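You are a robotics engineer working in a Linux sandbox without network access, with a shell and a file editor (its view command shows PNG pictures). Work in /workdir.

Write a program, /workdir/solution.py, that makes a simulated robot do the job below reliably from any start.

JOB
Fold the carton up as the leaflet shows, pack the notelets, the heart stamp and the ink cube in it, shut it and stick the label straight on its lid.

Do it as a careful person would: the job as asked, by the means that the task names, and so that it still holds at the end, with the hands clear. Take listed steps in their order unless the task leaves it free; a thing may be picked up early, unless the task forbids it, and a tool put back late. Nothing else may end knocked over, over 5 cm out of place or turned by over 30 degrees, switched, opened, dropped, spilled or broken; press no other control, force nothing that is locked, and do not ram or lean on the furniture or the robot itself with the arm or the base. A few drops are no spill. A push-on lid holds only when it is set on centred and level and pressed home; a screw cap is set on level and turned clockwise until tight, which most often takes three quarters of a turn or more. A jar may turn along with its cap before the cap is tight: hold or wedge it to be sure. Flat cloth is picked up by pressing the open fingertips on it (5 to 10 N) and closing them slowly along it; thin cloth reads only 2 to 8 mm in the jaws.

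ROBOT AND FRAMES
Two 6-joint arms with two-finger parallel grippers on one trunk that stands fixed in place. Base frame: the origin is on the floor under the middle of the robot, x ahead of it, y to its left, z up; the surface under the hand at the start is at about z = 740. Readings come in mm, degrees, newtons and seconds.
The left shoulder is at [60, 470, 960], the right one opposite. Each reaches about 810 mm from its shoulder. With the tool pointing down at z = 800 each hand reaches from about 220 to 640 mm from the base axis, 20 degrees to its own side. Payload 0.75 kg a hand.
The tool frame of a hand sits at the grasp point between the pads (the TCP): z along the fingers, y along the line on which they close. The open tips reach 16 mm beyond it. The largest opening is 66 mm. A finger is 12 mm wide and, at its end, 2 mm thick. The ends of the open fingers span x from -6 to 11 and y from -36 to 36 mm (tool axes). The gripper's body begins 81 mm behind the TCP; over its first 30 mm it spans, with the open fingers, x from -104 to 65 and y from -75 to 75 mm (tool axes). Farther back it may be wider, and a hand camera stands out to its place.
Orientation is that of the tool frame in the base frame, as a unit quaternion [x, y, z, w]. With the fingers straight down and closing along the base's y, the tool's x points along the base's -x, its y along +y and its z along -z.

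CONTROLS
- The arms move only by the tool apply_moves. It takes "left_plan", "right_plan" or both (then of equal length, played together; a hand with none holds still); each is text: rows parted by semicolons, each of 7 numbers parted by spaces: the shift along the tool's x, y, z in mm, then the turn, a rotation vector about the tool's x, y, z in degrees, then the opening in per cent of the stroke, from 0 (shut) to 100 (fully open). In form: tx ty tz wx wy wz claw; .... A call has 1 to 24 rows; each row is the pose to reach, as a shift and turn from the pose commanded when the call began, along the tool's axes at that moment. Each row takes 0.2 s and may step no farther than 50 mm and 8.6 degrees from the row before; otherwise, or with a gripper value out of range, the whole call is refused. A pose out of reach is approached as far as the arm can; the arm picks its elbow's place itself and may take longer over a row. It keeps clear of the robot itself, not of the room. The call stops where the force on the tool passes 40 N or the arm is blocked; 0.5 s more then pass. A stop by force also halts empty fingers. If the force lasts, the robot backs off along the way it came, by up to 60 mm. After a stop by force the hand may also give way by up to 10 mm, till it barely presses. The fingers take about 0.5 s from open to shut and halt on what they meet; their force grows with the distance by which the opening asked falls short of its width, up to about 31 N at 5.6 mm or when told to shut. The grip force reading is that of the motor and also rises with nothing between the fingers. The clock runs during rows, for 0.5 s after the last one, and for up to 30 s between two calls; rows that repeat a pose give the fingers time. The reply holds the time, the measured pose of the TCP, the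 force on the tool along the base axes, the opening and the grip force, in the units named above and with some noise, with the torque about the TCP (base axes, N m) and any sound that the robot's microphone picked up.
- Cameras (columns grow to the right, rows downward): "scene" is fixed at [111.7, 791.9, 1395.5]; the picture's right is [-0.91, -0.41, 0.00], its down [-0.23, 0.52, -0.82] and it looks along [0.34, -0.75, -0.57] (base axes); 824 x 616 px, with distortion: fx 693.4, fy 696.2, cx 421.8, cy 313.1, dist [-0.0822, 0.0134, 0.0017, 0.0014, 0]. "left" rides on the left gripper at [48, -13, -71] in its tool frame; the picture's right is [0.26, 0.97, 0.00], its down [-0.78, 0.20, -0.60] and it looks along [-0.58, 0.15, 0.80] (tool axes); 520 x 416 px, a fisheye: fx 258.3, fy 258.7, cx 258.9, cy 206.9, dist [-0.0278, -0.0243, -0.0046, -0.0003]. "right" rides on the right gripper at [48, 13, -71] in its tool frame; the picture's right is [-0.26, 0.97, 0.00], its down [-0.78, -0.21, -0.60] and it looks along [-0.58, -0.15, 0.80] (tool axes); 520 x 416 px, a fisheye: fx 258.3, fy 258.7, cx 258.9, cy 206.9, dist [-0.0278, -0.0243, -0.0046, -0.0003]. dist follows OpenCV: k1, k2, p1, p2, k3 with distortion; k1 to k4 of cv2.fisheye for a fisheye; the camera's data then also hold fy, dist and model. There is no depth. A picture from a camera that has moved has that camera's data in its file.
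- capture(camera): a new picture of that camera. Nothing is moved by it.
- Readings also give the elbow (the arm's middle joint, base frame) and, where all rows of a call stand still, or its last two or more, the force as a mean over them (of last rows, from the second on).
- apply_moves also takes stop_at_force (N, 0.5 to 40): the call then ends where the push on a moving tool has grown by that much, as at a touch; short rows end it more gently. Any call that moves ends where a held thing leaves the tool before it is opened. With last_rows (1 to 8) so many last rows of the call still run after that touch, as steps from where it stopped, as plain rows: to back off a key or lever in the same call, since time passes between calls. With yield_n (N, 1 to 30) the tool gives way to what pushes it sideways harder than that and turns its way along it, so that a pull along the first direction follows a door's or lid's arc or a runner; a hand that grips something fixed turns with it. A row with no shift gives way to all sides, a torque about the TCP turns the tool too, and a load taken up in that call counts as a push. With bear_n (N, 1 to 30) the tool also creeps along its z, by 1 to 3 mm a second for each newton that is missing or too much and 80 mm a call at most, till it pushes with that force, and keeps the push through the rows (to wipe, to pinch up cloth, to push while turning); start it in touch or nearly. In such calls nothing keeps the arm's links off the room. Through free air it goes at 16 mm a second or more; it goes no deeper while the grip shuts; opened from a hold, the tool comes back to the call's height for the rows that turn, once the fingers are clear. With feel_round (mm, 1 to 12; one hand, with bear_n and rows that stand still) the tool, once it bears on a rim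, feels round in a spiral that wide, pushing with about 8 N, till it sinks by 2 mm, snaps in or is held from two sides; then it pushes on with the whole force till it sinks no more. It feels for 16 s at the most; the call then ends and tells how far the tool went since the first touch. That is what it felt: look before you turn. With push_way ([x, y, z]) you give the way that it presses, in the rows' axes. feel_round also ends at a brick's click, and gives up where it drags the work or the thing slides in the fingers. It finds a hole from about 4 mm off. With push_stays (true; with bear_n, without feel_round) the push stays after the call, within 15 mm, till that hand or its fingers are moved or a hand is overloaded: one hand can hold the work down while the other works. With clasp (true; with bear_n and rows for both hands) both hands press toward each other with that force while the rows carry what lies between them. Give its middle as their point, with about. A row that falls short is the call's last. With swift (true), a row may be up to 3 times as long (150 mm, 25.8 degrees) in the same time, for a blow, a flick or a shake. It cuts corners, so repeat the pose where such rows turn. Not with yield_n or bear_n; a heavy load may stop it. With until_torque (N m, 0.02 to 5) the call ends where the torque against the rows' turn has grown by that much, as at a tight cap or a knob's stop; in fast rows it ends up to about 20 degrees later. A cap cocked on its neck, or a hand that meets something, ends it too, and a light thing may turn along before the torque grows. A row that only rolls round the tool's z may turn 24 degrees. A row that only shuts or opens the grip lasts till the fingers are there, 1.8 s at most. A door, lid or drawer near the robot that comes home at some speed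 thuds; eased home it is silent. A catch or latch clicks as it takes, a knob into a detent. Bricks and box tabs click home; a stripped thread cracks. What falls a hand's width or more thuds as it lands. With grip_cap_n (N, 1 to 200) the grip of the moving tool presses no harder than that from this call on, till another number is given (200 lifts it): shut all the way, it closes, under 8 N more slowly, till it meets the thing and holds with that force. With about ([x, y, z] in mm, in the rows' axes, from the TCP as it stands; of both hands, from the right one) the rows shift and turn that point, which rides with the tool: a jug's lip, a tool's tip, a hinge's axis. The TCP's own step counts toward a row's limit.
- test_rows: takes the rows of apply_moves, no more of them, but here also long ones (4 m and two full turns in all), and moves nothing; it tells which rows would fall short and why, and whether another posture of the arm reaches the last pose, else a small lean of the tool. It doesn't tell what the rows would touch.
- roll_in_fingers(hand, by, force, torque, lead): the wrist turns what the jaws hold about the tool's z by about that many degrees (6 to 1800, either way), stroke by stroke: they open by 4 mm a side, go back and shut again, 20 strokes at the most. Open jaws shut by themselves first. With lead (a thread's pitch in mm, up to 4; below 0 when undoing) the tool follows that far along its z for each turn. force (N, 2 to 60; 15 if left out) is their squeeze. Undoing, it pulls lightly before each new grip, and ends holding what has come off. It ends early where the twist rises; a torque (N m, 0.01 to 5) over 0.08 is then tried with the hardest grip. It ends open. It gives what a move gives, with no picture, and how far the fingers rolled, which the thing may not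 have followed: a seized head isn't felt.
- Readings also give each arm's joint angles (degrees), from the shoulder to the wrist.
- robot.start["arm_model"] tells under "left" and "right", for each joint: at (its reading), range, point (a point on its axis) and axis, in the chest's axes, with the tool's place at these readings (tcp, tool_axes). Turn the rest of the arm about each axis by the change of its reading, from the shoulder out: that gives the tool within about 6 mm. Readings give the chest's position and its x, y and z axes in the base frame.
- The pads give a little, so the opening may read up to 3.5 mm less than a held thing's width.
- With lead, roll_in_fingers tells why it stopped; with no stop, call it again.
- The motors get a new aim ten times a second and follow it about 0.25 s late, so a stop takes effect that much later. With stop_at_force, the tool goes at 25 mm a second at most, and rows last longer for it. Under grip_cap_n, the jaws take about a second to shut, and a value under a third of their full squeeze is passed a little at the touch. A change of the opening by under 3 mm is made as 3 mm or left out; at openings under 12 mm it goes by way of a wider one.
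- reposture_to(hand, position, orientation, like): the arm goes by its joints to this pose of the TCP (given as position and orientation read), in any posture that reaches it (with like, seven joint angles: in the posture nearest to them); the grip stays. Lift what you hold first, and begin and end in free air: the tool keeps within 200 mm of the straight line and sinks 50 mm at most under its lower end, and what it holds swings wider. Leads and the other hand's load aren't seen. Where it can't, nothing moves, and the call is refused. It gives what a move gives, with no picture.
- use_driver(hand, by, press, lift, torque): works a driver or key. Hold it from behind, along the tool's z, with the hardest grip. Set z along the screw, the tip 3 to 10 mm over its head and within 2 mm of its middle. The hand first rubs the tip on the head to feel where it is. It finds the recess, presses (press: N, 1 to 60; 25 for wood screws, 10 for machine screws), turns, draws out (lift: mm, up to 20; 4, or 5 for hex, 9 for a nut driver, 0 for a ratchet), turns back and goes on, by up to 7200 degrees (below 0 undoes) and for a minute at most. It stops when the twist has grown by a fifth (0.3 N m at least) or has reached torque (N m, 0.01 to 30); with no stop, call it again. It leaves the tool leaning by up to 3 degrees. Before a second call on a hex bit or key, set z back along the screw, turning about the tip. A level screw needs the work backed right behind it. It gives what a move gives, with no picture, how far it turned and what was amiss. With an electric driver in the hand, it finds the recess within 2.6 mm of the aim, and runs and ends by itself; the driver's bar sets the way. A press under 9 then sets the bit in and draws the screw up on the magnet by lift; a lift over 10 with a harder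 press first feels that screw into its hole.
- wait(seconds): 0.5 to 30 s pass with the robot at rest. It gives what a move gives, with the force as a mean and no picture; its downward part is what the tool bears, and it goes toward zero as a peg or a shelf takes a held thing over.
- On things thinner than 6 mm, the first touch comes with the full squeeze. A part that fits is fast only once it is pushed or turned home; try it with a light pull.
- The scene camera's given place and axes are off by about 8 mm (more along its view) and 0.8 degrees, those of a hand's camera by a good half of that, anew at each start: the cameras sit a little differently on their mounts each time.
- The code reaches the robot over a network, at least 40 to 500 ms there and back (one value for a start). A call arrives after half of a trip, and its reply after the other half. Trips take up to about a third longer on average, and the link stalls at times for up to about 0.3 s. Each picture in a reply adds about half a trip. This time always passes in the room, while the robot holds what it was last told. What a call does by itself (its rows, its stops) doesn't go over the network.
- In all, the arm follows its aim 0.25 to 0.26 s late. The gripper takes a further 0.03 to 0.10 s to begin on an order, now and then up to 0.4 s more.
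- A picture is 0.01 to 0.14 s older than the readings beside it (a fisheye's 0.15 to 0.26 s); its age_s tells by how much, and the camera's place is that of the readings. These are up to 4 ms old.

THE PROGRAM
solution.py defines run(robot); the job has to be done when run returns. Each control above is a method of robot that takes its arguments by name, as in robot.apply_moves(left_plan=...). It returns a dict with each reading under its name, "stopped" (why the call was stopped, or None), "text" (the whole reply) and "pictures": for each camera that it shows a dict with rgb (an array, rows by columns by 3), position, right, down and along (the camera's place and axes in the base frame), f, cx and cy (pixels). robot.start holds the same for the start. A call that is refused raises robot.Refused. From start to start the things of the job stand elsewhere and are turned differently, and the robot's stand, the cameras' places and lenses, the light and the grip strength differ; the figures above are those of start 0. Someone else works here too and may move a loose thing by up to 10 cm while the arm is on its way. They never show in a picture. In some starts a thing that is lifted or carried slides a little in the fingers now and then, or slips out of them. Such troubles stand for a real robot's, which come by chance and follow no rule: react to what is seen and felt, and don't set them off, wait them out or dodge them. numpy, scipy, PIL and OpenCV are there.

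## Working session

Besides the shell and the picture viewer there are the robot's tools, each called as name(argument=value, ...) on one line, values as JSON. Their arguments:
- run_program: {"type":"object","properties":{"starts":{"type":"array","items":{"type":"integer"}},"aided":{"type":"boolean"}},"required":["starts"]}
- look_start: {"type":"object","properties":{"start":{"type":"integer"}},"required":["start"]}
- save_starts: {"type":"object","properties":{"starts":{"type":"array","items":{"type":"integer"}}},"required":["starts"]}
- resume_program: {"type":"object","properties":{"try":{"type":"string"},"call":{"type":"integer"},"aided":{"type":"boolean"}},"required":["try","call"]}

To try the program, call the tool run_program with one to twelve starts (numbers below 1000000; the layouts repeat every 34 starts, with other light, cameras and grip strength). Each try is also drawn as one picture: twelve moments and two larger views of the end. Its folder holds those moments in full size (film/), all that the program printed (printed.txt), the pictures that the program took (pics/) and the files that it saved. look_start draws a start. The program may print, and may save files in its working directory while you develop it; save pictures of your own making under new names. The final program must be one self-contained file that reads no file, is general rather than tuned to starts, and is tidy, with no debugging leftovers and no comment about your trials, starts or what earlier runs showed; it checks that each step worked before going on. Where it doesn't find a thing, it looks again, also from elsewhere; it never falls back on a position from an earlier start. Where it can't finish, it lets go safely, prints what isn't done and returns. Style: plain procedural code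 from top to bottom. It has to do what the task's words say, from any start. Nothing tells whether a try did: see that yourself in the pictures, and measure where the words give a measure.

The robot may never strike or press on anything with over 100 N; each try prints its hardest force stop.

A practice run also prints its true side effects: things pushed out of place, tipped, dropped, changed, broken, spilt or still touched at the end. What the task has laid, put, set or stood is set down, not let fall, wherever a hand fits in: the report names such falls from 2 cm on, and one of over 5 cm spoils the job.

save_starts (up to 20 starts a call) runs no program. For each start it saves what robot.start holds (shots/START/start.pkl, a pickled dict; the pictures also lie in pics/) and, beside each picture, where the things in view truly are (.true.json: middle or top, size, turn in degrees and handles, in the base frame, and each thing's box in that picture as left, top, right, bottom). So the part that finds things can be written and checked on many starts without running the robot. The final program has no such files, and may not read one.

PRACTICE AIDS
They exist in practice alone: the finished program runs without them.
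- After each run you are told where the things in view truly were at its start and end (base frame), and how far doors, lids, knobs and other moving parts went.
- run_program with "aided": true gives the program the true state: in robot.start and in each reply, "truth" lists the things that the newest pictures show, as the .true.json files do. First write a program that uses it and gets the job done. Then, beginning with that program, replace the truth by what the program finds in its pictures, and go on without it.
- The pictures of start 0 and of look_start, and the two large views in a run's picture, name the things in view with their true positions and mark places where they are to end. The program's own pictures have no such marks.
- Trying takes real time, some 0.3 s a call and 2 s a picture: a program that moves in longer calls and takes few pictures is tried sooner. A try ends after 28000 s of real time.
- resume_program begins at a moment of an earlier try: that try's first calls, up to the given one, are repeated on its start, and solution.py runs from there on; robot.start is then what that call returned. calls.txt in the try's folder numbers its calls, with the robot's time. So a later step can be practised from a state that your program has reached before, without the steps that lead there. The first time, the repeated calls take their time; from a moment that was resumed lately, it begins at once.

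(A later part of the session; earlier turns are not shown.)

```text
Trouble: a pose was out of reach
Trouble: a pose was out of reach
Not done: raising the right side; raising the left side; rolling in the left side; rolling in the right side; 
The hands could not be taken clear: a pose was out of reach
end call 366 t 734

start 189: the program ran to its end; ended at 1558 s after 868 calls; force stops 1, the hardest at 40 N; side effects: none; picture: runs/081_start189/film.png
truly, at the start (base frame, mm): carton middle [275.0, 44.0, 741.0], turned -113.0 degrees; notelets middle [408.0, -317.0, 755.0], turned 140.0 degrees; carton inside top [279.0, 43.0, 742.0], turned -113.0 degrees; heart stamp middle [338.0, -374.0, 757.0], turned 129.0 degrees; ink cube middle [292.0, -442.0, 755.0], turned 142.0 degrees; label middle [349.0, 287.0, 815.0], turned -120.0 degrees; carton back wall middle [341.0, 17.0, 741.0], turned to -0.0 degrees (shut 90.0, open 0.0); carton left back ear middle [375.0, 103.0, 741.0], turned to 0.0 degrees (shut 90.0, open 0.0); carton left outer wall middle [314.0, 138.0, 741.0], turned to -0.0 degrees (shut 90.0, open 0.0); carton lid middle [405.0, -10.0, 741.0], turned to -0.0 degrees (shut 90.0, open 0.0); carton left lid wing middle [439.0, 69.0, 741.0], turned to 0.0 degrees (shut 90.0, open 0.0); carton left wall top middle [325.0, 163.0, 741.0], turned to -0.0 degrees (shut 90.0, open 0.0); carton left inner wall middle [335.0, 187.0, 741.0], turned to -0.0 degrees (shut 90.0, open 0.0); carton right back ear middle [303.0, -68.0, 741.0], turned to 0.0 degrees (shut 90.0, open 0.0); gift box parts board middle [348.0, -378.0, 743.0], turned 136.0 degrees; carton front wall middle [210.0, 72.0, 741.0], turned to 0.0 degrees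 (shut 90.0, open 0.0)
truly, at the end (base frame, mm): carton inside top [398.0, 60.0, 742.0], turned -68.0 degrees; label middle [402.0, 44.0, 790.0], turned -67.0 degrees; label feeder middle [391.0, 263.0, 777.0], turned -120.0 degrees; gift box parts board middle [348.0, -378.0, 743.0], turned 136.0 degrees; carton left wall top middle [367.0, 127.0, 791.0], turned to 88.6 degrees (shut 90.0, open 0.0); carton left outer wall middle [366.0, 130.0, 766.0], turned to 89.4 degrees (shut 90.0, open 0.0); carton left lid wing middle [369.0, 122.0, 771.0], turned to 88.8 degrees (shut 90.0, open 0.0); carton left inner wall middle [368.0, 125.0, 767.0], turned to 90.5 degrees (shut 90.0, open 0.0); carton lid middle [395.0, 59.0, 789.0], turned to 91.4 degrees (shut 90.0, open 0.0); carton back wall middle [437.0, 76.0, 766.0], turned to 91.2 degrees (shut 90.0, open 0.0); carton tuck flap middle [353.0, 42.0, 765.0], turned to 88.0 degrees (shut 90.0, open 0.0); carton front wall middle [351.0, 42.0, 766.0], turned to 89.3 degrees (shut 90.0, open 0.0); carton right wall top middle [422.0, -9.0, 791.0], turned to 88.8 degrees (shut 90.0, open 0.0); gift box leaflet middle [638.0, -110.0, 873.0], turned -96.0 degrees; carton right outer wall middle [423.0, -12.0, 766.0], turned to 89.4 degrees (shut 90.0, open 0.0); carton right lid wing middle [420.0, -4.0, 771.0], turned to 88.8 degrees (shut 90.0, open 0.0)
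truly, parts that move: carton back wall turns from 90 (shut) to 0 (open) degrees: -0 at the start, -0 to 97.8 on the way, 91.2 at the end; carton left back ear turns from 90 (shut) to 0 (open) degrees: 0 at the start, -71.7 to 146.9 on the way, 89.4 at the end; carton left outer wall turns from 90 (shut) to 0 (open) degrees: -0 at the start, -12.7 to 90.5 on the way, 89.4 at the end; carton lid turns from 90 (shut) to 0 (open) degrees: -0 at the start, -74 to 91.5 on the way, 91.4 at the end; carton left lid wing turns from 90 (shut) to 0 (open) degrees: 0 at the start, -0.9 to 145.8 on the way, 88.8 at the end; carton left wall top turns from 90 (shut) to 0 (open) degrees: -0 at the start, -1.1 to 102.3 on the way, 88.6 at the end; carton left inner wall turns from 90 (shut) to 0 (open) degrees: -0 at the start, -0 to 106.9 on the way, 90.5 at the end; carton right back ear turns from 90 (shut) to 0 (open) degrees: 0 at the start, -71.7 to 148.8 on the way, 89.4 at the end
Trouble: stopped in row 8 (left hand): the force on the tool passed its limit at 40 N (the readings are from a
end call 868 t 1558

start 190: the program ran to its end; ended at 2029 s after 890 calls; force stops 1, the hardest at 40 N; side effects: none; picture: runs/081_start190/film.png
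truly, at the start (base frame, mm): carton middle [321.0, -171.0, 741.0], turned -112.0 degrees; notelets middle [500.0, -455.0, 755.0], turned 116.0 degrees; carton inside top [325.0, -173.0, 742.0], turned -112.0 degrees; heart stamp middle [412.0, -479.0, 757.0], turned 105.0 degrees; ink cube middle [344.0, -523.0, 755.0], turned 118.0 degrees; label middle [347.0, 222.0, 815.0], turned -104.0 degrees; carton left front ear middle [291.0, -59.0, 741.0], turned to -0.0 degrees (shut 90.0, open 0.0); carton left wall top middle [368.0, -52.0, 741.0], turned to -0.0 degrees (shut 90.0, open 0.0); carton left inner wall middle [378.0, -27.0, 741.0], turned to -0.0 degrees (shut 90.0, open 0.0); carton left outer wall middle [358.0, -77.0, 741.0], turned to -0.0 degrees (shut 90.0, open 0.0); carton front wall middle [255.0, -145.0, 741.0], turned to 0.0 degrees (shut 90.0, open 0.0); carton left back ear middle [420.0, -111.0, 741.0], turned to 0.0 degrees (shut 90.0, open 0.0); label feeder middle [394.0, 210.0, 777.0], turned -104.0 degrees; carton back wall middle [387.0, -198.0, 741.0], turned to -0.0 degrees (shut 90.0, open 0.0); carton right front ear middle [222.0, -232.0, 741.0], turned to -0.0 degrees (shut 90.0, open 0.0); carton left lid wing middle [484.0, -144.0, 741.0], turned to 0.0 degrees (shut 90.0, open 0.0)
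truly, at the end (base frame, mm): carton inside top [379.0, 33.0, 742.0], turned -100.0 degrees; label middle [371.0, 14.0, 790.0], turned -100.0 degrees; label feeder middle [394.0, 210.0, 777.0], turned -105.0 degrees; carton left wall top middle [388.0, 106.0, 791.0], turned to 88.1 degrees (shut 90.0, open 0.0); carton left outer wall middle [388.0, 108.0, 766.0], turned to 89.4 degrees (shut 90.0, open 0.0); carton left inner wall middle [387.0, 103.0, 767.0], turned to 91.0 degrees (shut 90.0, open 0.0); gift box parts board middle [421.0, -486.0, 743.0], turned 112.0 degrees; carton right wall top middle [362.0, -39.0, 791.0], turned to 88.4 degrees (shut 90.0, open 0.0); carton lid middle [375.0, 34.0, 789.0], turned to 91.4 degrees (shut 90.0, open 0.0); carton front wall middle [329.0, 42.0, 766.0], turned to 89.3 degrees (shut 90.0, open 0.0); carton right outer wall middle [361.0, -41.0, 766.0], turned to 89.4 degrees (shut 90.0, open 0.0); carton tuck flap middle [331.0, 41.0, 765.0], turned to 88.1 degrees (shut 90.0, open 0.0); carton right lid wing middle [363.0, -33.0, 771.0], turned to 88.8 degrees (shut 90.0, open 0.0); carton right inner wall middle [362.0, -36.0, 767.0], turned to 90.8 degrees (shut 90.0, open 0.0); carton back wall middle [420.0, 26.0, 766.0], turned to 91.2 degrees (shut 90.0, open 0.0)
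truly, parts that move: carton left front ear turns from 90 (shut) to 0 (open) degrees: -0 at the start, -27.6 to 140.7 on the way, 89.4 at the end; carton left wall top turns from 90 (shut) to 0 (open) degrees: -0 at the start, -1.3 to 101 on the way, 88.1 at the end; carton left inner wall turns from 90 (shut) to 0 (open) degrees: -0 at the start, -0 to 106 on the way, 91 at the end; carton left outer wall turns from 90 (shut) to 0 (open) degrees: -0 at the start, -13.1 to 90.5 on the way, 89.4 at the end; carton front wall turns from 90 (shut) to 0 (open) degrees: 0 at the start, -1.6 to 153.5 on the way, 89.3 at the end; carton left back ear turns from 90 (shut) to 0 (open) degrees: 0 at the start, -67.9 to 147.9 on the way, 89.4 at the end; carton back wall turns from 90 (shut) to 0 (open) degrees: -0 at the start, -0.1 to 100 on the way, 91.2 at the end; carton right front ear turns from 90 (shut) to 0 (open) degrees: -0 at the start, -28.8 to 140.3 on the way, 89.4 at the end
Trouble: stopped in row 2 (right hand): the force on the tool passed its limit at 40 N (the readings are from 
end call 889 t 2029

start 192: the program ran to its end; ended at 2779 s after 1667 calls; force stops 2, the hardest at 40 N; side effects: none; picture: runs/081_start192/film.png
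truly, at the start (base frame, mm): carton middle [246.0, -97.0, 741.0], turned -100.0 degrees; notelets middle [285.0, -418.0, 755.0], turned -120.0 degrees; carton inside top [250.0, -98.0, 742.0], turned -100.0 degrees; heart stamp middle [353.0, -477.0, 757.0], turned -131.0 degrees; ink cube middle [428.0, -509.0, 755.0], turned -118.0 degrees; label middle [311.0, 179.0, 815.0], turned -79.0 degrees; carton left outer wall middle [263.0, 2.0, 741.0], turned to -0.0 degrees (shut 90.0, open 0.0); carton left back ear middle [329.0, -17.0, 741.0], turned to 0.0 degrees (shut 90.0, open 0.0); carton back wall middle [316.0, -109.0, 741.0], turned to -0.0 degrees (shut 90.0, open 0.0); carton left wall top middle [267.0, 29.0, 741.0], turned to -0.0 degrees (shut 90.0, open 0.0); carton left inner wall middle [272.0, 55.0, 741.0], turned to -0.0 degrees (shut 90.0, open 0.0); carton left front ear middle [193.0, 6.0, 741.0], turned to -0.0 degrees (shut 90.0, open 0.0); carton front wall middle [176.0, -86.0, 741.0], turned to 0.0 degrees (shut 90.0, open 0.0); carton left lid wing middle [400.0, -37.0, 741.0], turned to 0.0 degrees (shut 90.0, open 0.0); carton lid middle [385.0, -121.0, 741.0], turned to -0.0 degrees (shut 90.0, open 0.0); carton right back ear middle [298.0, -201.0, 741.0], turned to 0.0 degrees (shut 90.0, open 0.0)
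truly, at the end (base frame, mm): carton middle [415.0, -119.0, 741.0], turned -121.0 degrees; notelets middle [430.0, -95.0, 751.0], turned -122.0 degrees; carton inside top [418.0, -121.0, 742.0], turned -121.0 degrees; heart stamp middle [383.0, -128.0, 753.0], turned -121.0 degrees; ink cube middle [418.0, -150.0, 751.0], turned -120.0 degrees; label middle [334.0, 194.0, 815.0], turned -57.0 degrees; carton right lid wing middle [467.0, -231.0, 822.0], turned to 82.4 degrees (shut 90.0, open 0.0); carton right wall top middle [377.0, -182.0, 792.0], turned to 77.6 degrees (shut 90.0, open 0.0); label feeder middle [374.0, 220.0, 777.0], turned -57.0 degrees; carton right back ear middle [410.0, -201.0, 770.0], turned to 89.2 degrees (shut 90.0, open 0.0); carton tuck flap middle [544.0, -195.0, 846.0], turned to 61.9 degrees (shut 90.0, open 0.0); carton right outer wall middle [376.0, -184.0, 766.0], turned to 89.5 degrees (shut 90.0, open 0.0); carton right inner wall middle [379.0, -180.0, 768.0], turned to 101.4 degrees (shut 90.0, open 0.0); carton lid middle [508.0, -174.0, 805.0], turned to -39.9 degrees (shut 90.0, open 0.0); gift box parts board middle [355.0, -465.0, 743.0], turned -124.0 degrees; carton back wall middle [463.0, -147.0, 764.0], turned to 64.7 degrees (shut 90.0, open 0.0)
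truly, parts that move: carton left outer wall turns from 90 (shut) to 0 (open) degrees: -0 at the start, -13.1 to 102.9 on the way, 89.5 at the end; carton left back ear turns from 90 (shut) to 0 (open) degrees: 0 at the start, -63 to 148.2 on the way, 89.2 at the end; carton back wall turns from 90 (shut) to 0 (open) degrees: -0 at the start, -0 to 96.2 on the way, 64.7 at the end; carton left wall top turns from 90 (shut) to 0 (open) degrees: -0 at the start, -22.7 to 90.8 on the way, 79.1 at the end; carton left inner wall turns from 90 (shut) to 0 (open) degrees: -0 at the start, -0.2 to 134.4 on the way, 99.9 at the end; carton left front ear turns from 90 (shut) to 0 (open) degrees: -0 at the start, -48.4 to 160.2 on the way, 89.4 at the end; carton front wall turns from 90 (shut) to 0 (open) degrees: 0 at the start, -1.8 to 159.4 on the way, 89.6 at the end; carton left lid wing turns from 90 (shut) to 0 (open) degrees: 0 at the start, -1.2 to 146.9 on the way, 84.5 at the end
Trouble: the left hand does not reach [476. -24. 780.] [49. 70. 27.  1. 70. 35.]
Trouble: stopped in row 4 (left hand): the force on the tool passed its limit at 40 N (the readings are from a
Trouble: the left inner wall does not click home
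Trouble: the left inner wall does not click home
Trouble: the lid does not stay shut
Trouble: the lid does not stay shut
Trouble: the lid does not stay shut
Trouble: the lid does not stay shut
Trouble: the lid does not stay shut
Not done: shutting the lid; sticking the label on; pressing the label down
end call 1667 t 2779
```

```bash
cd /workdir/f; cat ../runs/080_start168/log.txt | sed "s/[][']//g" | tail -8 | cut -c1-330; ls ../runs/080_start168/pics | tail -8; for n in 184 192; do echo == $n; a=$(grep "^#11" ../runs/081_start$n/log.txt | awk '{print $5}'); ./lg 081_start$n $((a)) $((a+44)) | cut -c1-100; done
```

```text
#11 roll_side left call 380 t 0
   381 look, look, wait l-149.   -22.3  130.9 e0.9 0.5 0.7 w65.7 g0 f 1. -0. -5. r15.4 -7.3  1.  e 3.6 -5.3 -4.9 w0.0 g18 f 2.  2. 18. fr=84 rfe=82 ba=84 rbe=86 ro=44 li=12 lfe=84 lbe=85 li=-36
 382 l q0.85 395  -9 -90 e-5.6 -4.8 -0.8 lo 47/nan li 4/12
   383 roll_side, travel l-167.2   -0.8   94.6 e0.5 1.  1.  w37.5 g0 f 7. -5. -4. r15.4 -7.3  1.  e 3.6 -5.3 -4.9 w0.0 g17 f 1.  2. 18. fr=84 rfe=82 ba=84 rbe=86 li=12 ro=44 lfe=84 lbe=85
   384 roll_side, go l-158.5    0.6   40.9 e1.3 0.6 0.1 w37.5 g0 f-5.  4.  3. r15.4 -7.3  1.  e 3.6 -5.3 -4.9 w0.0 g17 f 0.  1. 18. li=12 fr=84 rfe=82 ba=84 rbe=86 ro=44 lo=44 lfe=84
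rows 19
   385 roll_side l-68.9   2.5  24.1 e0.5 2.5 1.4 w17.1 g1 f-6.  8.  3. r15.6 -7.3  1.  e 3.8 -5.3 -4.9 w0.0 g17 f 1.  1. 18. lt=92 li=66 lo=89 lbe=90 lfe=89 fr=84 rfe=82 ba=83 rbe=86 ro=44
end call 388 t 672
430_left.json
430_left.png
435_scene.json
435_scene.png
436_left.json
436_left.png
437_right.json
437_right.png
== 184
 414 l q0.81 328 -55 -89 eNone lo 44/nan li 4/nan
 415 roll_side, travel l-169.3 -0. 91.8 e1.1 1.5 1.7 w38.1 g0 f 6. -6. -4. r17.8 -6.9 1.8 e 3. -5.7 
 416 roll_side, go l-160.9 1.9 38.5 e1.4 1.9 1.2 w38.1 g0 f-4. 4. 4. r17.8 -6.9 1.8 e 3. -5.7 -4. w0
 417 roll_side l-66.7 2. 25.5 e2.6 2. 2.8 w19.2 g1 f-4. 8. 3. r18. -6.9 1.8 e 3.2 -5.7 -4. w0.0 g23 
 418 roll_side, latch, go l-67. 2.3 24.6 e2.5 2.3 3.6 w14.4 g6 f-5. 11. 6. r18.1 -6.9 1.8 e 3.3 -5.8
 419 roll_side, latch l-67.4 2.1 24.6 e3.3 2.1 1.6 w13.8 g8 f 8. -13. -7. r18. -6.9 1.8 e 3.2 -5.7 -
 420 roll_side, latch l-68.4 1.5 25.1 e2.3 1.5 0.1 w13.1 g6 f 4. -6. -8. r17.9 -7.2 1.8 e 3.1 -6. -4
 421 roll_side, latch l-70.7 2.2 29. e1.6 2.2 2. w8.6 g0 f 2. -4. 1. r17.9 -7.1 2. e 3.1 -6. -3.8 w0
 NOTE 421 stopped stopped in row 4 (left hand): the held thing left the tool; the commanded pose is 
 422 roll_side, latch, restate l-70.7 1.5 29.4 e1.6 1.5 2.4 w8.6 g0 f 5. -8. -6. r17.8 -7.1 2.2 e 3.
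 423 roll_side, latch, restate l-70.7 1.6 30.1 e1.6 1.6 3.1 w8.6 g0 f 5. -8. -5. r17.9 -7.1 1.8 e 3.
 424 roll_side, latch l-71.5 1.7 31.1 e2.1 1.7 2.1 w6.4 g4 f 7. -15. -4. r17.9 -7.2 1.9 e 3.1 -6.1 -
 425 roll_side, latch l-71.5 0.6 31. e-0. -1.2 -0.1 w5.8 g14 f 2. -3. -0. r17.6 -7.4 2. e 2.9 -6.3 -
 426 roll_side, latch l-71.9 0.6 30. e-0.4 -1.2 1.8 w5.8 g15 f 2. -6. 17. r17.7 -7.3 2. e 3. -6.2 -3
 427 roll_side, latch l-71.2 1. 29. e 0.3 -0.7 3.9 w5.8 g15 f 0. -2. 23. r17.8 -7.3 1.9 e 3. -6.1 -3
 NOTE 427 heard click
 428 roll_side, latch, press l-71.2 1. 28.8 e-0. 0. -0.2 w5.8 g14 f 0. -0. 3. r17.7 -7.3 1.9 e 3. -6
 429 roll_side l-71.3 1.2 28.9 e-0.1 0.1 -0.1 w40.0 g0 f 0. -0. 0. r17.7 -7.5 2. e 3. -6.3 -3.8 w0.0
 430 roll_side, go l-71.1 -7.4 84. e 1. -0.6 0.6 w40.0 g0 f 4. -8. -3. r17.7 -7.5 2. e 3. -6.3 -3.8 
 431 observe, visit, travel l-149.9 -28.7 128.7 e 0. 1.2 -1.6 w65.9 g0 f 6. -9. -2. r17.7 -7.5 2. e 
 433 l q0.75 327 -64 -89 eNone lo 60/nan li 81/nan
 434 roll_side, travel l-93.1 -1.4 79.6 e-1. 0.4 -0.1 w43.8 g0 f 1. -2. 3. r 8.4 -6.7 2. e 3.1 -6.3 
 435 roll_side, go l-83.6 -1.4 26.3 e 2. -1.4 0.3 w43.8 g0 f-4. 7. 2. r 8.4 -6.7 2. e 3.1 -6.3 -3.9 
 436 roll_side l-81.8 -1.5 14.8 e 1.1 -1.5 0.6 w37.8 g0 f-4. 8. 2. r 8.4 -6.7 2. e 3.1 -6.3 -3.9 w0.
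 437 roll_side, latch, go l-76.6 0. 14.8 e-7.1 0. -6.2 w15.7 g2 f-8. 16. -0. r 8.4 -6.7 2. e 3.1 -6.
 438 roll_side, latch l-77.7 1.1 14.8 e-7. 1.1 -8.2 w12.2 g2 f 2. -0. -9. r 8.9 -6.5 2. e 3.6 -6.1 -
 439 roll_side, latch l-78.6 3.6 20.8 e-6.3 3.6 -4.2 w9.0 g2 f 6. -9. -8. r 9.5 -6.1 2. e 4.2 -5.7 -
 440 roll_side, latch l-79.1 4.6 23.8 e-5.5 4.6 -3.2 w5.8 g26 f 6. -10. -4. r 9.9 -5.6 1.8 e 4.6 -5.
 441 roll_side, latch l-79.6 4.5 23.9 e-0.5 -0.2 0.1 w5.8 g14 f 3. -4. -0. r 9.9 -5.7 1.8 e 4.6 -5.3
 442 roll_side, latch l-79.5 4.4 23.9 e-0.4 -0.2 3.1 w5.8 g14 f-2. 2. 20. r 9.9 -5.6 1.8 e 4.6 -5.2 
 443 roll_side, latch l-79.2 4.7 21.7 e-0.1 0.1 3.8 w6.1 g15 f-2. 1. 24. r10. -5.5 1.7 e 4.7 -5.1 -4
 444 roll_side, latch l-79.3 4.8 18.9 e-0.2 0.2 4. w6.1 g14 f-2. 3. 24. r10. -5.5 1.7 e 4.7 -5.1 -4.
 445 roll_side, latch l-79.2 5. 15.8 e-0. 0.4 4. w6.1 g15 f-3. 3. 23. r10. -5.5 1.7 e 4.7 -5.1 -4.2 
 446 roll_side, latch l-79.2 5.1 11.8 e-0.1 0.5 3. w6.1 g14 f-0. 0. 24. r10. -5.5 1.7 e 4.7 -5.1 -4.
 447 roll_side, latch, press l-79.2 5.3 10.9 e-0. 0.2 -0.9 w5.8 g14 f 1. -4. 2. r10. -5.6 1.7 e 4.7 
 448 roll_side, latch, go l-74.7 1.4 17.1 e-5.2 1.4 -3.9 w15.4 g3 f 2. -3. -4. r10. -5.6 1.8 e 4.7 -
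 449 roll_side, latch l-76.2 2.8 19.5 e-5.5 2.8 -3.5 w11.8 g2 f 3. -5. -10. r10.4 -5.3 1.8 e 5.1 -4.
 450 roll_side, latch l-76.7 4.3 23.7 e-4.4 4.3 -1.3 w9.3 g2 f 7. -11. -7. r11.2 -4.8 2. e 5.9 -4.4 
 451 roll_side, latch l-77.6 3.8 25.8 e-4. 3.8 -1.2 w6.4 g6 f 4. -7. -3. r11.6 -4.5 2. e 6.3 -4.1 -3
 452 roll_side, latch l-77.9 3.7 25.9 e-0.3 -0.1 0.1 w5.8 g14 f 4. -8. -0. r11.6 -4.6 2. e 6.3 -4.2 
 453 roll_side, latch l-77.7 3.8 25.6 e-0.2 -0. 2.8 w5.8 g14 f-1. 3. 22. r11.6 -4.5 1.9 e 6.3 -4.1 -
 454 roll_side, latch l-77.7 3.9 23.6 e-0.1 0.1 3.8 w6.1 g14 f 1. -1. 23. r11.6 -4.4 1.9 e 6.3 -4. -
 455 roll_side, latch l-77.8 4. 20.6 e-0.2 0.2 3.8 w6.1 g15 f 0. 1. 23. r11.6 -4.4 1.9 e 6.3 -4. -4.
 456 roll_side, latch l-77.7 4.1 17.4 e-0.2 0.3 3.6 w6.1 g14 f 1. 0. 24. r11.6 -4.4 1.9 e 6.3 -4. -4
== 192
 512 drag, release, press l-161. -29.4 130.6 e-1.5 0.7 0.5 w65.8 g0 f-4. 7. -1. r 1.6 -0.6 16.1 e-4.
 513 drag, drag, release l-160.6 -29.2 130.5 e-1.1 0.8 0.4 w65.8 g0 f-2. 6. 0. r-3.9 7.4 93. e-5.5 8
 514 release, visit, travel l-160.1 -29. 130.6 e-0.6 1. 0.5 w65.8 g0 f-1. 4. -0. 
 515 release, visit, travel l-160. -29. 130.6 e-0.5 1. 0.5 w65.8 g0 f-3. 4. 0. 
 516 touch, visit, travel 
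 517 drag, touch, travel r-17.1 -39.2 122. e-5.6 6.7 15.8 w33.1 g0 f-4. -6. 1. 
 519 l q0.90 311 -97 -79 eNone 
 520 drag, touch, go r-23.2 -36.3 54.5 e-5.2 9.7 14.5 w33.1 g0 f0. 1. 3. 
 521 drag, touch, go r-23.6 -36.3 46.1 e-5.6 9.7 14.1 w33.1 g0 f 1. -0. 3. 
 522 drag, touch, go r-23.7 -36.8 45.7 e-5.7 9.2 13.7 w1.2 g21 f0. 0. 6. 
 523 drag, touch, press r-27.6 -30.9 54.3 e-3.9 5.9 8.6 w1.2 g20 f 2. 2. -5. 
 524 drag, stand_aside, travel r-28. -30.1 55.2 e-4.2 6.7 9.5 w1.2 g20 f 2. 3. -4. 
 525 arrange, drag, drag r-70.3 128.9 73.6 e-2.3 9.3 18.4 w1.2 g21 f-7. -8. -0. 
 526 drag, release, press r-38.4 -18.7 83.8 e-5. 3.5 10.2 w1.2 g21 f 1. 2. -5. 
 527 drag, drag, release 
 528 release, visit, travel 
 530 r q0.91 471 -29 -102 eNone 
 531 touch, visit, travel 
 532 prepare, touch, travel r 46.7 -0. 114. e22.3 7.9 36.1 w0.0 g26 f-7. -6. 0. 
 533 prepare, touch, travel r17.1 -1.7 99.1 e-7.2 6.2 21.1 w0.0 g26 f-3. -3. 2. 
 535 l q0.90 472 -26 -102 eNone 
 536 prepare, touch, go r 8.1 -1.2 32.9 e-8.9 6.8 20.9 w0.0 g25 f-6. -7. 3. 
 537 prepare, touch, go r 7.2 -0.6 25. e-9.8 7.4 21. w0.0 g26 f-7. -6. 3. 
 538 prepare, touch, press r16.5 -7.5 15.1 e 9.3 -6.8 -9.9 w0.0 g26 f-2. -2. 2. 
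 539 observe, visit, travel l-153. -30.9 125.2 e-3.1 -1. -4.9 w65.8 g0 f14. -8. -1. r18. -8.2 13.6 e
 541 l q0.84 472 -27 -102 eNone lo 31/nan li 14/nan
 542 roll_side, travel l-181.2 0.4 81.2 e-2.9 2.1 2.8 w37.7 g0 f 7. -4. 1. r17.6 -7.5 13.2 e 11. -7.
 543 roll_side, go l-171.6 0.9 24. e-1.2 0.9 -1.6 w37.7 g0 f-8. 4. 3. r17.5 -7.6 13.2 e 10.9 -7.6 -1
 544 roll_side l-70.1 -0.7 21.6 e-0.8 -0.7 -1.1 w19.0 g0 f-10. 10. 2. r17.9 -7.4 12.2 e 11.3 -7.4 -1
 545 roll_side, latch, go l-69.8 -1.3 20.1 e-0.3 -1.3 -0.9 w14.9 g0 f-11. 13. 1. r18. -7.4 12.1 e 11
 546 roll_side, latch l-71.3 0.4 23.8 e-0.6 0.4 0.8 w12.0 g0 f 11. -10. -4. r18. -7.4 11.9 e 11.4 -7
 547 roll_side, latch l-71.5 1.9 27.9 e0.8 1.9 2.9 w7.9 g0 f 12. -14. -5. r18.1 -7.3 11.8 e 11.5 -7.
 548 roll_side, latch l-72.4 1. 28.9 e1.2 1. 1.9 w6.0 g0 f 7. -10. -4. r18.2 -7.3 11.7 e 11.6 -7.4 -
 549 roll_side, latch l-74.6 -2. 22.4 e-2.2 -2.9 -6.5 w3.8 g0 f 11. -11. -5. r18.4 -7.5 11.7 e 11.7 
 550 roll_side, latch l-80. -10.5 3.2 e -7.5 -11.4 -22.7 w3.8 g0 f 1. -2. 3. r18.5 -7.5 11.6 e 11.8 
 551 roll_side, latch l-81. -11.8 -1.4 e -8.5 -12.8 -24.3 w3.8 g0 f-10. 10. 8. r18.5 -7.5 11.5 e 11.
 552 roll_side, latch l-81. -11.7 -1.5 e -8.6 -12.7 -21.4 w3.8 g0 f-12. 11. 12. r18.6 -7.5 11.4 e 11
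 553 roll_side, latch l-80.9 -11.6 -1.5 e -8.5 -12.6 -18.4 w3.8 g0 f-14. 13. 15. r18.6 -7.4 11.3 e 1
 554 roll_side, latch l-80.9 -11.5 -1.6 e -8.5 -12.4 -15.5 w3.8 g0 f-16. 15. 20. r18.7 -7.5 11.2 e 1
 555 roll_side, latch, press l-80.7 -11.7 -1.5 e 0.2 -0.3 0.1 w4.3 g2 f 5. -6. 5. r18.7 -7.5 11.2 e 
```

```bash
cd /workdir/f; grep -nE "^#|Trouble|drag \[|NOTE" ../runs/081_start192/log.txt | grep -v "heard click" | cut -c1-200 | head -40; echo; grep -nE "^#|Trouble|drag \[|NOTE" ../runs/081_start188/log.txt | cut -c1-250 | tail -22
```

```text
1:#0 survey call 0 t 0
46:#1 raise_wall back call 48 t 82
47:   drag [ 244. -100. -100.] -> [ 332. -136. -100.] r:floor_across cost 11
62:   drag [ 319. -126.  -99.] -> [ 332. -168.  -80.] l:outer r:outer cost 6
114:#2 raise_wall front call 113 t 208
115:   drag [ 337. -158.  -82.] -> [ 380. -168.  -60.] l:outer r:outer cost 4
171:#3 set_back_wall call 168 t 310
172:   drag [ 383. -164.  -62.] -> [ 344. -120. -110.] l:outer r:outer cost 5
219:#4 set_front_wall call 214 t 376
220:   drag [ 347. -119. -106.] -> [ 428.  -72. -110.] l:outer r:outer cost 4
262:#5 fold_flap left front ear call 255 t 428
263:   drag [ 427.  -73. -109.] -> [ 428.  -24. -109.] r:wall cost 6
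303:#6 fold_flap left back ear call 294 t 498
304:   drag [ 427.  -25. -109.] -> [ 368.  -56. -130.] r:wall cost 1
322:   drag [ 368.  -58. -129.] -> [296. -88. -90.] l:wall cost 12
357:#7 fold_flap right front ear call 345 t 594
358:   drag [298. -86. -90.] -> [ 344. -120.  -80.] r:wall cost 4
397:#8 fold_flap right back ear call 383 t 661
412:#9 raise_side right call 397 t 690
413:   drag [ 349. -119.  -79.] -> [344. -72. -60.] r:wall cost 4
476:#10 raise_side left call 459 t 804
477:   drag [343. -69. -60.] -> [308. -88. -80.] r:wall cost 9
513:   NOTE 494 stopped stopped (left hand): the force on the tool passed its limit at 40 N (the readings are from after the stop); the commanded pose is now the measured one
514:   NOTE 494 stopped (left hand) the force on the tool passed its limit at 40 N (the readings are from after the stop); the commanded pose is now the measured one
532:#11 roll_side left call 511 t 898
533:   drag [310. -98. -79.] -> [ 440.  -40. -100.] r:wall cost 4
607:Trouble: the left hand does not reach [476. -24. 780.] [49. 70. 27.  1. 70. 35.]
618:   drag [ 456. -145.  -98.] -> [440. -72. -98.] l:outer r:outer cost 1
692:   NOTE 667 stopped stopped in row 4 (left hand): the force on the tool passed its limit at 40 N (the readings are from after the stop); the commanded pose is now the mea
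693:   NOTE 667 stopped in row 4 (left hand) the force on the tool passed its limit at 40 N (the readings are from after the stop); the commanded pose is now the measured one
694:Trouble: stopped in row 4 (left hand): the force on the tool passed its limit at 40 N (the readings are from after the stop); the commanded pose is now the measured one
707:   drag [446. -81. -92.] -> [ 428.   24. -130.] l:outer r:outer cost 1
789:   NOTE 760 stopped stopped in row 4 (left hand): the held thing left the tool; the commanded pose is now the measured one
790:   NOTE 760 stopped in row 4 (left hand) the held thing left the tool; the commanded pose is now the measured one
868:Trouble: the left inner wall does not click home
878:   drag [ 427.   16. -123.] -> [ 392.   -8. -123.] r:floor cost 0
1000:   NOTE 967 stopped stopped in row 4 (left hand): the held thing left the tool; the commanded pose is now the measured one
1001:   NOTE 967 stopped in row 4 (left hand) the held thing left the tool; the commanded pose is now the measured one
1015:   NOTE 980 stopped stopped in row 3 (left hand): the held thing left the tool; the commanded pose is now the measured one
1016:   NOTE 980 stopped in row 3 (left hand) the held thing left the tool; the commanded pose is now the measured one

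123:#2 raise_wall front call 117 t 249
124:   drag [408. 102. -99.] -> [ 440.   56. -100.] l:outer r:outer cost 5
180:#3 set_back_wall call 172 t 357
181:   drag [ 444.   57. -101.] -> [380.  24. -80.] l:outer r:outer cost 5
228:#4 set_front_wall call 218 t 432
242:#5 fold_flap left front ear call 231 t 454
258:#6 fold_flap left back ear call 246 t 492
273:#7 fold_flap right front ear call 260 t 527
298:#8 fold_flap right back ear call 284 t 578
299:   drag [380.  26. -81.] -> [380.   8. -90.] r:wall cost 4
337:#9 raise_side right call 321 t 650
367:   NOTE 350 right hand out of reach, approached as far as the arm can row 15 (row 15: the arm would meet the other arm; short by 4.0 mm and 2.0 degrees)
368:Trouble: a pose was out of reach
374:   NOTE 355 left hand out of reach, approached as far as the arm can row 4 (row 4: the arm would meet the other arm; short by 18.0 mm and 0.0 degrees)
375:Trouble: a pose was out of reach
378:   NOTE 357 left hand out of reach, approached as far as the arm can row 1 (row 1: the arm would meet the other arm; short by 5.0 mm and 0.0 degrees)
379:Trouble: a pose was out of reach
383:   NOTE 360 left hand out of reach, approached as far as the arm can row 1 (row 1: the arm would meet the other arm; short by 10.0 mm and 0.0 degrees)
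384:Trouble: a pose was out of reach
388:   NOTE 363 left hand out of reach, approached as far as the arm can row 1 (row 1: the arm would meet the other arm; short by 14.0 mm and 0.0 degrees)
389:Trouble: a pose was out of reach
394:   NOTE 366 left hand out of reach, approached as far as the arm can row 1 (row 1: the arm would meet the other arm; short by 14.0 mm and 0.0 degrees)
```

```bash
cd /workdir/f; sed -n '337,396p' ../runs/081_start188/log.txt | sed "s/[][']//g; s/  */ /g" | grep -v "look, look" | cut -c1-200; echo; sed -n '476,534p' ../runs/081_start192/log.txt | sed "s/[][']//g; s/  */ /g" | grep -v "look, look" | cut -c1-200
```

```text
#9 raise_side right call 321 t 650
 322 prepare, release, press l-141.9 0.6 3. e0.2 0.5 0.4 w65.6 g0 f-2. 3. -2. 
 323 raise_side, prepare, release l-140.5 2.4 62.7 e 1.4 1.7 -0.4 w65.9 g0 f 1. -1. -6. 
 324 release, visit, travel 
 325 prepare, touch, travel l-49.9 -1.8 93.3 e-25.4 6.3 15.4 w0.0 g26 f-4. 6. 2. 
 326 prepare, touch, travel l-23.3 -6.9 78.9 e1.2 1.2 1. w0.0 g26 f-5. 7. 2. 
 328 r q0.83 374 7 -90 eNone 
 329 prepare, touch, go l-15.7 -6.7 12.4 e1.3 1.3 0.4 w0.0 g26 f-5. 6. 3. 
 330 prepare, touch, go l-15. -6.1 4.2 e2. 1.9 0.2 w0.0 g26 f-5. 6. 4. 
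 331 prepare, touch, press l-16.8 -8.1 2.2 e-1.8 -2. -2. w0.0 g26 f 2. -3. 17. 
 332 observe, visit, travel l-16.9 -8.1 2.1 e-1.9 -2. -2.1 w0.0 g25 f 1. -2. 18. r151.2 -31. 128.6 e 1.3 -1.2 -1.5 w65.6 g0 f-2. -2. 1. 
 334 r q0.84 372 10 -90 eNone ro 4/nan ri -3/nan
 335 lift_edge, pinch, travel l-14.1 -6.3 2.1 e-2. -2.1 -2.1 w0.0 g25 f 1. -3. 18. r153. 6.2 71.8 e0. 0. 0.7 w65.6 g0 f-6. -5. 1. 
 336 lift_edge, pinch, go l-14.1 -6.3 2.1 e-2. -2.1 -2.1 w0.0 g26 f 1. -4. 19. r153.6 5.8 8.9 e 0.6 -0.2 1. w65.6 g0 f1. 1. 3. 
 337 lift_edge, pinch, go l-14.2 -6.3 2.1 e-2.1 -2.1 -2.1 w0.0 g26 f 3. -3. 17. r157.1 2.4 -1.9 e 4. -3.6 -2.8 w65.6 g0 f-5. -6. 13. 
 338 lift_edge, pinch, press l-14.1 -6.3 2.1 e-2. -2.1 -2.1 w0.0 g26 f 2. -3. 16. r157.2 2.3 -1.9 e 0.1 -0.1 0. w65.6 g0 f 2. 1. 15. 
 339 raise_side, lift_edge, pinch l-14. -6.4 2.1 e-1.9 -2.2 -2.1 w0.0 g26 f 3. -3. 18. r154.2 1.4 -2.2 e-2.9 -1. -0.3 w51.6 g9 f 4. 2. 14. 
 340 raise_side, lift_edge, pinch l-14.4 -6.3 1.9 e-2.3 -2. -2.3 w0.0 g26 f 0. -3. 18. r152.4 3.5 10.4 e2.3 2.1 0.8 w49.1 g8 f-12. -15. 29. 
 341 lift_edge, pinch, wait l-14.4 -6.4 2.1 e-2.3 -2.1 -2.1 w0.0 g26 f 2. -2. 19. r152.3 4.6 10.3 e2.3 3.2 0.7 w48.6 g9 f-12. -16. 29. 
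 342 raise_side, lift_edge, pinch l-14.4 -6.6 2.2 e-2.2 -2.4 -2. w0.0 g26 f 1. -1. 20. r152.9 4.8 10.8 e2.8 3.4 1.2 w47.2 g9 f-4. -8. 12. 
 343 lift_edge, pinch, go l-14.5 -6.7 2.3 e-2.3 -2.5 -1.9 w0.0 g26 f 2. -2. 21. r154.1 0.5 77.2 e-0.1 -0.9 -0.6 w65.9 g0 f 7. 7. -3. 
 345 r q0.78 372 11 -89 eNone ro 2/nan ri 9/nan
 346 raise_side, travel l-13.5 -6.1 2.3 e-2.4 -2.5 -1.9 w0.0 g25 f 2. -1. 21. r172.8 0.7 62.7 e 0.6 0.5 -0.2 w39.7 g0 f 6. 7. -3. 
 347 raise_side, go l-13.5 -6.1 2.3 e-2.4 -2.5 -1.9 w0.0 g25 f 0. -2. 20. r173.1 0.3 16. e0.9 0.3 1.2 w39.7 g0 f2. 1. 3. 
 348 raise_side, go l-13.6 -6.1 2.3 e-2.5 -2.5 -1.9 w0.0 g26 f 1. -2. 20. r123.4 1.9 41.8 e1.3 1.9 1.6 w40.0 g0 f1. 0. 4. 
 349 raise_side, close_under l-13.6 -6.1 2.3 e-2.5 -2.5 -1.9 w0.0 g26 f 2. -2. 20. r141. 0. 32.3 e 1.2 0. -0.4 w8.9 g0 f 5. 4. -6. 
 350 raise_side, overbend l-13.2 -7.3 2.2 e-2.1 -3.7 -2. w0.0 g26 f 1. -2. 21. r72.9 -2. 76.8 e 4.8 -2. -3.8 w0.8 g34 f -8. -12. -3. 
 NOTE 350 right hand out of reach, approached as far as the arm can row 15 (row 15: the arm would meet the other arm; short by 4.0 mm and 2.0 degrees)
Trouble: a pose was out of reach
 351 back_off, press l-13.2 -7.3 2.2 e-0. -0. 0. w0.0 g26 f 1. -1. 21. r72.8 -2. 76.8 e-0.2 -0. -0. w0.8 g33 f -8. -12. -3. 
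 352 back_off l-13.2 -7.3 2.2 e-0. -0. 0. w0.0 g26 f 0. -2. 20. r70.7 0. 79.4 e-2.1 2.1 2.6 w20.8 g1 f -7. -10. -0. 
 353 back_off, go l-13.2 -7.3 2.2 e-0. -0. 0. w0.0 g26 f 1. -1. 21. r 66.1 -2.4 124.1 e-1.3 -0.7 -2.3 w20.8 g0 f 1. 2. -4. 
 354 back_off, release, press l-13.3 -7.3 2.2 e-0.1 0. -0. w0.0 g25 f-1. 0. 18. r 66.1 -2.4 124.5 e-1.4 -0.7 -1.9 w20.8 g0 f 0. 0. -5. 
 355 back_off, release l-28.2 -16.1 13.8 e-14.9 -8.9 -48.4 w0.0 g25 f 3. -5. -6. r 65.9 -2.3 125.2 e-1.5 -0.6 -1.1 w20.8 g0 f 0. 2. -4. 
 NOTE 355 left hand out of reach, approached as far as the arm can row 4 (row 4: the arm would meet the other arm; short by 18.0 mm and 0.0 degrees)
Trouble: a pose was out of reach
 356 back_off, press l-27.9 -16.2 14.8 e 0.3 -0. 0.9 w0.0 g26 f 5. -7. -5. r 65.7 -2.2 125.6 e-0.2 0.1 0.4 w20.8 g0 f 1. 2. -4. 
 357 back_off l-27.6 -16. 15.2 e0.3 0.1 0.4 w20.0 g0 f 6. -8. -4. r 65.4 -1.8 126.2 e-0.5 0.4 1. w20.8 g0 f 2. 2. -4. 
 NOTE 357 left hand out of reach, approached as far as the arm can row 1 (row 1: the arm would meet the other arm; short by 5.0 mm and 0.0 degrees)
Trouble: a pose was out of reach
 358 back_off, press l-27.5 -15.8 15.2 e0. 0.3 0. w20.0 g0 f 6. -7. -4. r 65.2 -1.8 126.6 e-0.1 0. 0.4 w20.8 g0 f 2. 2. -4. 
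 359 back_off l-28.2 -16.6 15. e-0.7 -0.8 -0.2 w40.0 g0 f 6. -8. -5. r 65.2 -1.8 127.2 e-0.1 0. 1. w20.8 g0 f 2. 3. -3. 
 360 back_off, go l-28. -15.9 19.2 e 7.5 -2.2 -45. w40.0 g0 f 6. -6. -5. r 65.1 -1.7 127.6 e-0.3 0.1 1.4 w20.8 g0 f 2. 3. -3. 
 NOTE 360 left hand out of reach, approached as far as the arm can row 1 (row 1: the arm would meet the other arm; short by 10.0 mm and 0.0 degrees)
Trouble: a pose was out of reach
 361 back_off, press l-28.1 -15.9 19.5 e-0.1 -0. 0.3 w40.0 g0 f 5. -7. -5. r 65.1 -1.9 127.8 e 0. -0.2 0.2 w20.8 g0 f 2. 4. -2. 
 362 back_off l-28.8 -15. 19.6 e-0.8 0.9 0.1 w59.9 g0 f 6. -7. -5. r 64.9 -1.9 128.3 e-0.2 -0.2 0.7 w20.8 g0 f 2. 2. -3. 
 363 back_off, go l-28.8 -15. 19.8 e 7.3 -1.2 -48.8 w59.9 g0 f 6. -7. -5. r 64.7 -1.7 128.7 e-0.4 0. 1.1 w20.8 g0 f 2. 3. -2. 
 NOTE 363 left hand out of reach, approached as far as the arm can row 1 (row 1: the arm would meet the other arm; short by 14.0 mm and 0.0 degrees)
Trouble: a pose was out of reach
Not done: raising the right side; raising the left side; rolling in the left side; rolling in the right side; folding the right wing; folding the left wing; folding the tuck; packing the notelets; pac
 364 withdraw, back_off, press l-28.9 -15. 20. e-0.1 -0. 0.2 w59.9 g0 f 6. -6. -6. r 64.6 -1.7 128.9 e-0.1 0. 0.2 w20.8 g0 f 2. 2. -2. 
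 365 withdraw, back_off l-29.9 -16.5 20.3 e-1. -1.5 0.3 w65.9 g0 f 3. -3. -4. r 64.6 -1.8 129.1 e-0.1 -0.1 0.4 w20.8 g0 f 2. 2. -2. 
 366 withdraw, back_off, go l-29.8 -16.4 20.6 e 7.1 -3.3 -48.4 w65.9 g0 f 2. -3. -4. r 64.5 -1.8 129.4 e-0.1 -0.1 0.7 w20.8 g0 f 2. 3. -3. 
 NOTE 366 left hand out of reach, approached as far as the arm can row 1 (row 1: the arm would meet the other arm; short by 14.0 mm and 0.0 degrees)
The hands could not be taken clear: a pose was out of reach
end call 366 t 734

#10 raise_side left call 459 t 804
 drag 343. -69. -60. -> 308. -88. -80. r:wall cost 9
 460 drag, release, press l-17.8 -6.9 1. e0.3 0.1 0.2 w0.0 g26 f-2. 4. 1. r151.5 -28.8 131.4 e 0.2 -0.1 1.4 w65.5 g0 f 6. 5. -1. 
 461 drag, drag, release l-18.4 -7.5 58.8 e-0.5 -0.6 -2.3 w0.0 g26 f-0. -2. -5. r151.6 -29. 131.5 e 0.2 -0.2 1.5 w65.5 g0 f 6. 4. -2. 
 462 release, visit, travel r151.6 -29.1 131.8 e 0.3 -0.3 1.8 w65.5 g0 f 5. 2. -2. 
 463 drag, touch, travel r-13.2 -43.7 108.8 e-1.7 2.2 2.6 w32.6 g0 f-1. -2. 2. 
 465 l q0.93 341 -67 -60 eNone 
 466 drag, touch, go r-17.5 -46.4 41.4 e 0.5 -0.4 1.4 w32.6 g0 f1. 0. 2. 
 467 drag, touch, go r-17.8 -46. 32.6 e 0.2 -0. 0.6 w32.6 g0 f1. 1. 2. 
 468 drag, touch, go r-17.8 -46.1 32.3 e 0.2 -0.1 0.3 w1.4 g20 f1. 0. 6. 
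 469 drag, touch, press r-17.8 -45.8 32.3 e 0. 0.3 -0. w1.4 g20 f 2. 2. -1. 
 470 drag, stand_aside, travel r-17.8 -45.8 32.4 e0. 0.3 0.1 w1.4 g20 f 1. 2. -1. 
 471 arrange, drag, drag r-32.4 -76.9 32.2 e-0.9 -0.8 -0.2 w1.4 g20 f 4. 5. -6. 
 472 drag, release, press r-18.7 -46.5 33.1 e-0.4 0.3 0.9 w1.4 g20 f-1. -1. -3. 
 473 drag, drag, release r 27.4 -45.5 78.9 e-0.4 1.1 2.3 w36.5 g0 f 4. 7. -3. 
 474 release, visit, travel 
 476 r q0.89 308 -89 -80 eNone 
 477 touch, visit, travel 
 478 prepare, touch, travel r49.7 -0.8 94.1 e25.4 7. 16.2 w0.0 g26 f-3. -4. 2. 
 479 prepare, touch, travel r23.1 -6.2 80.2 e-1.2 1.7 2.2 w0.0 g26 f-3. -3. 2. 
 481 l q0.92 307 -87 -80 eNone 
 482 prepare, touch, go r16. -6. 15. e-1. 2. 3. w0.0 g26 f-4. -4. 3. 
 483 prepare, touch, go r15.6 -5.7 6.1 e-1.4 2.3 2.1 w0.0 g26 f-3. -4. 2. 
 484 prepare, touch, press r18.5 -8.2 3.3 e 2.9 -2.5 -2.8 w0.0 g26 f 3. 3. 13. 
 485 observe, visit, travel l-149.5 -29.1 131.1 e0.4 0.8 1. w66.0 g0 f-4. 8. 1. r18.5 -8.3 3.3 e 2.9 -2.6 -2.8 w0.0 g26 f 1. 2. 13. 
 487 l q0.93 307 -89 -80 eNone lo 2/nan li -2/nan
 488 lift_edge, pinch, travel l-153.4 5.9 71.7 e-0.5 -0.2 0.7 w66.0 g0 f-4. 7. 1. r16.8 -7.2 3.2 e 3. -2.6 -2.9 w0.0 g26 f 1. 2. 13. 
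 489 lift_edge, pinch, go l-152.2 6.2 8.5 e0.8 0.2 0.6 w66.0 g0 f 1. -1. 3. r16.8 -7.2 3.2 e 3. -2.6 -2.9 w0.0 g26 f 2. 2. 14. 
 490 lift_edge, pinch, go l-156.5 4. -0.6 e-3.5 -2. -1.5 w65.5 g0 f-3. 5. 15. r16.8 -7.1 3.2 e 3. -2.5 -2.9 w0.0 g26 f 3. 2. 12. 
 491 lift_edge, pinch, press l-156.6 4. -0.6 e-0.1 0. 0. w66.0 g0 f 3. -4. 15. r16.8 -7.2 3.2 e 3. -2.6 -2.9 w0.0 g26 f 2. 2. 12. 
 492 raise_side, lift_edge, pinch l-154.7 3.1 -0.4 e 1.9 -0.9 0.2 w49.7 g8 f 3. -7. 14. r16.7 -7.3 3.2 e 2.9 -2.7 -2.9 w0.0 g26 f 2. 2. 12. 
 493 raise_side, lift_edge, pinch l-151.5 3.1 11.8 e-1. -0. 0.9 w48.7 g9 f-10. 20. 32. r17. -7.2 3.1 e 3.2 -2.6 -3. w0.0 g25 f 1. 3. 13. 
 494 lift_edge, pinch, wait l-152.6 3. 12.2 e-2. -0.2 1.3 w47.8 g6 f 2. -5. 3. r16.9 -7.2 3.3 e 3.1 -2.7 -2.8 w0.0 g26 f-1. -1. 4. 
 NOTE 494 stopped stopped (left hand): the force on the tool passed its limit at 40 N (the readings are from after the stop); the commanded pose is now the measured one
 NOTE 494 stopped (left hand) the force on the tool passed its limit at 40 N (the readings are from after the stop); the commanded pose is now the measured one
 495 raise_side, lift_edge, pinch l-153.3 3.7 16.5 e-2.8 0.6 5.6 w42.0 g0 f-0. 0. -5. r16.8 -7.3 3.4 e 3. -2.7 -2.7 w0.0 g26 f 0. -1. 2. 
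 496 lift_edge, pinch, go l-152.3 5. 104.7 e 2.4 1.9 25.1 w66.0 g0 f 6. -11. -2. r16.6 -7.2 3.6 e 2.9 -2.7 -2.5 w0.0 g26 f 0. -0. 2. 
 498 l q0.91 306 -89 -80 eNone lo 2/nan li 9/nan
 499 raise_side, travel l-168.7 2.4 89.6 e 3.4 2.3 26.8 w40.1 g0 f 4. -9. -1. r16.9 -7.1 3.6 e 2.9 -2.6 -2.5 w0.0 g26 f 0. -1. 2. 
 500 raise_side, travel, restate l-168.9 2.7 75.4 e 3.1 2.6 12.5 w40.1 g0 f 1. -1. 2. r16.9 -7.1 3.7 e 2.9 -2.6 -2.4 w0.0 g26 f0. 1. 1. 
 501 raise_side, go l-172.3 0.3 15.7 e-0.1 0.3 0.9 w40.1 g0 f 1. -1. 3. r16.9 -7.1 3.7 e 2.9 -2.6 -2.4 w0.0 g26 f1. 0. 0. 
 502 raise_side, go l-122.9 0.5 39.5 e-0.8 0.5 -0.7 w40.1 g0 f 5. -8. -4. r17.8 -6.4 3.7 e 3.7 -1.8 -2.4 w0.0 g26 f 1. 0. -0. 
 503 raise_side, close_under l-138.5 0.8 35. e1.2 0.8 2.4 w1.2 g18 f 2. -6. 0. r17.2 -7. 3.7 e 3.1 -2.4 -2.4 w0.0 g26 f 1. 0. -0. 
 504 raise_side, overbend l-70.4 1.3 79.3 e-2.3 1.3 -1.2 w1.2 g18 f-6. 15. -0. r17.4 -6.8 3.7 e 3.4 -2.2 -2.4 w0.0 g26 f1. 2. 1. 
 505 raise_side, overbend, wait l-69.9 1.2 79.7 e-1.8 1.2 -0.8 w1.2 g18 f-6. 13. 0. r17.5 -6.8 3.7 e 3.5 -2.2 -2.4 w0.0 g26 f1. 0. 0. 
 506 raise_side, overbend l-133.4 1.9 58.2 e-0.5 1.7 1.2 w1.2 g18 f 2. -4. -2. r15.3 -5.4 6.6 e 1.2 -0.9 0.5 w0.0 g26 f 0. -0. 3. 
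 507 overbend, let_go, go l-133. 0.1 58.3 e0.2 0. 1.7 w20.2 g0 f 1. -3. 1. r15.4 -5.5 6.4 e 1.4 -1. 0.3 w0.0 g26 f-1. 0. 2. 
 508 overbend, let_go, go l-166. 1.4 96. e-0.5 1.5 1.3 w20.2 g0 f 4. -6. -3. r15.6 -5.6 6.3 e 1.5 -1.1 0.1 w0.0 g26 f-1. -1. 2. 
 509 observe, visit, travel l-151.8 -29.3 130.4 e-2. 0.6 0.3 w65.8 g0 f-3. 8. 0. r15.7 -5.8 5.7 e 1.7 -1.2 -0.4 w0.0 g26 f-0. -0. 2. 
 511 l q0.90 310 -98 -79 eNone lo 31/nan li 14/nan
#11 roll_side left call 511 t 898
 drag 310. -98. -79. -> 440. -40. -100. r:wall cost 4
 512 drag, release, press l-161. -29.4 130.6 e-1.5 0.7 0.5 w65.8 g0 f-4. 7. -1. r 1.6 -0.6 16.1 e-4.8 7.2 10.5 w0.0 g25 f 0. -0. -5. 
```

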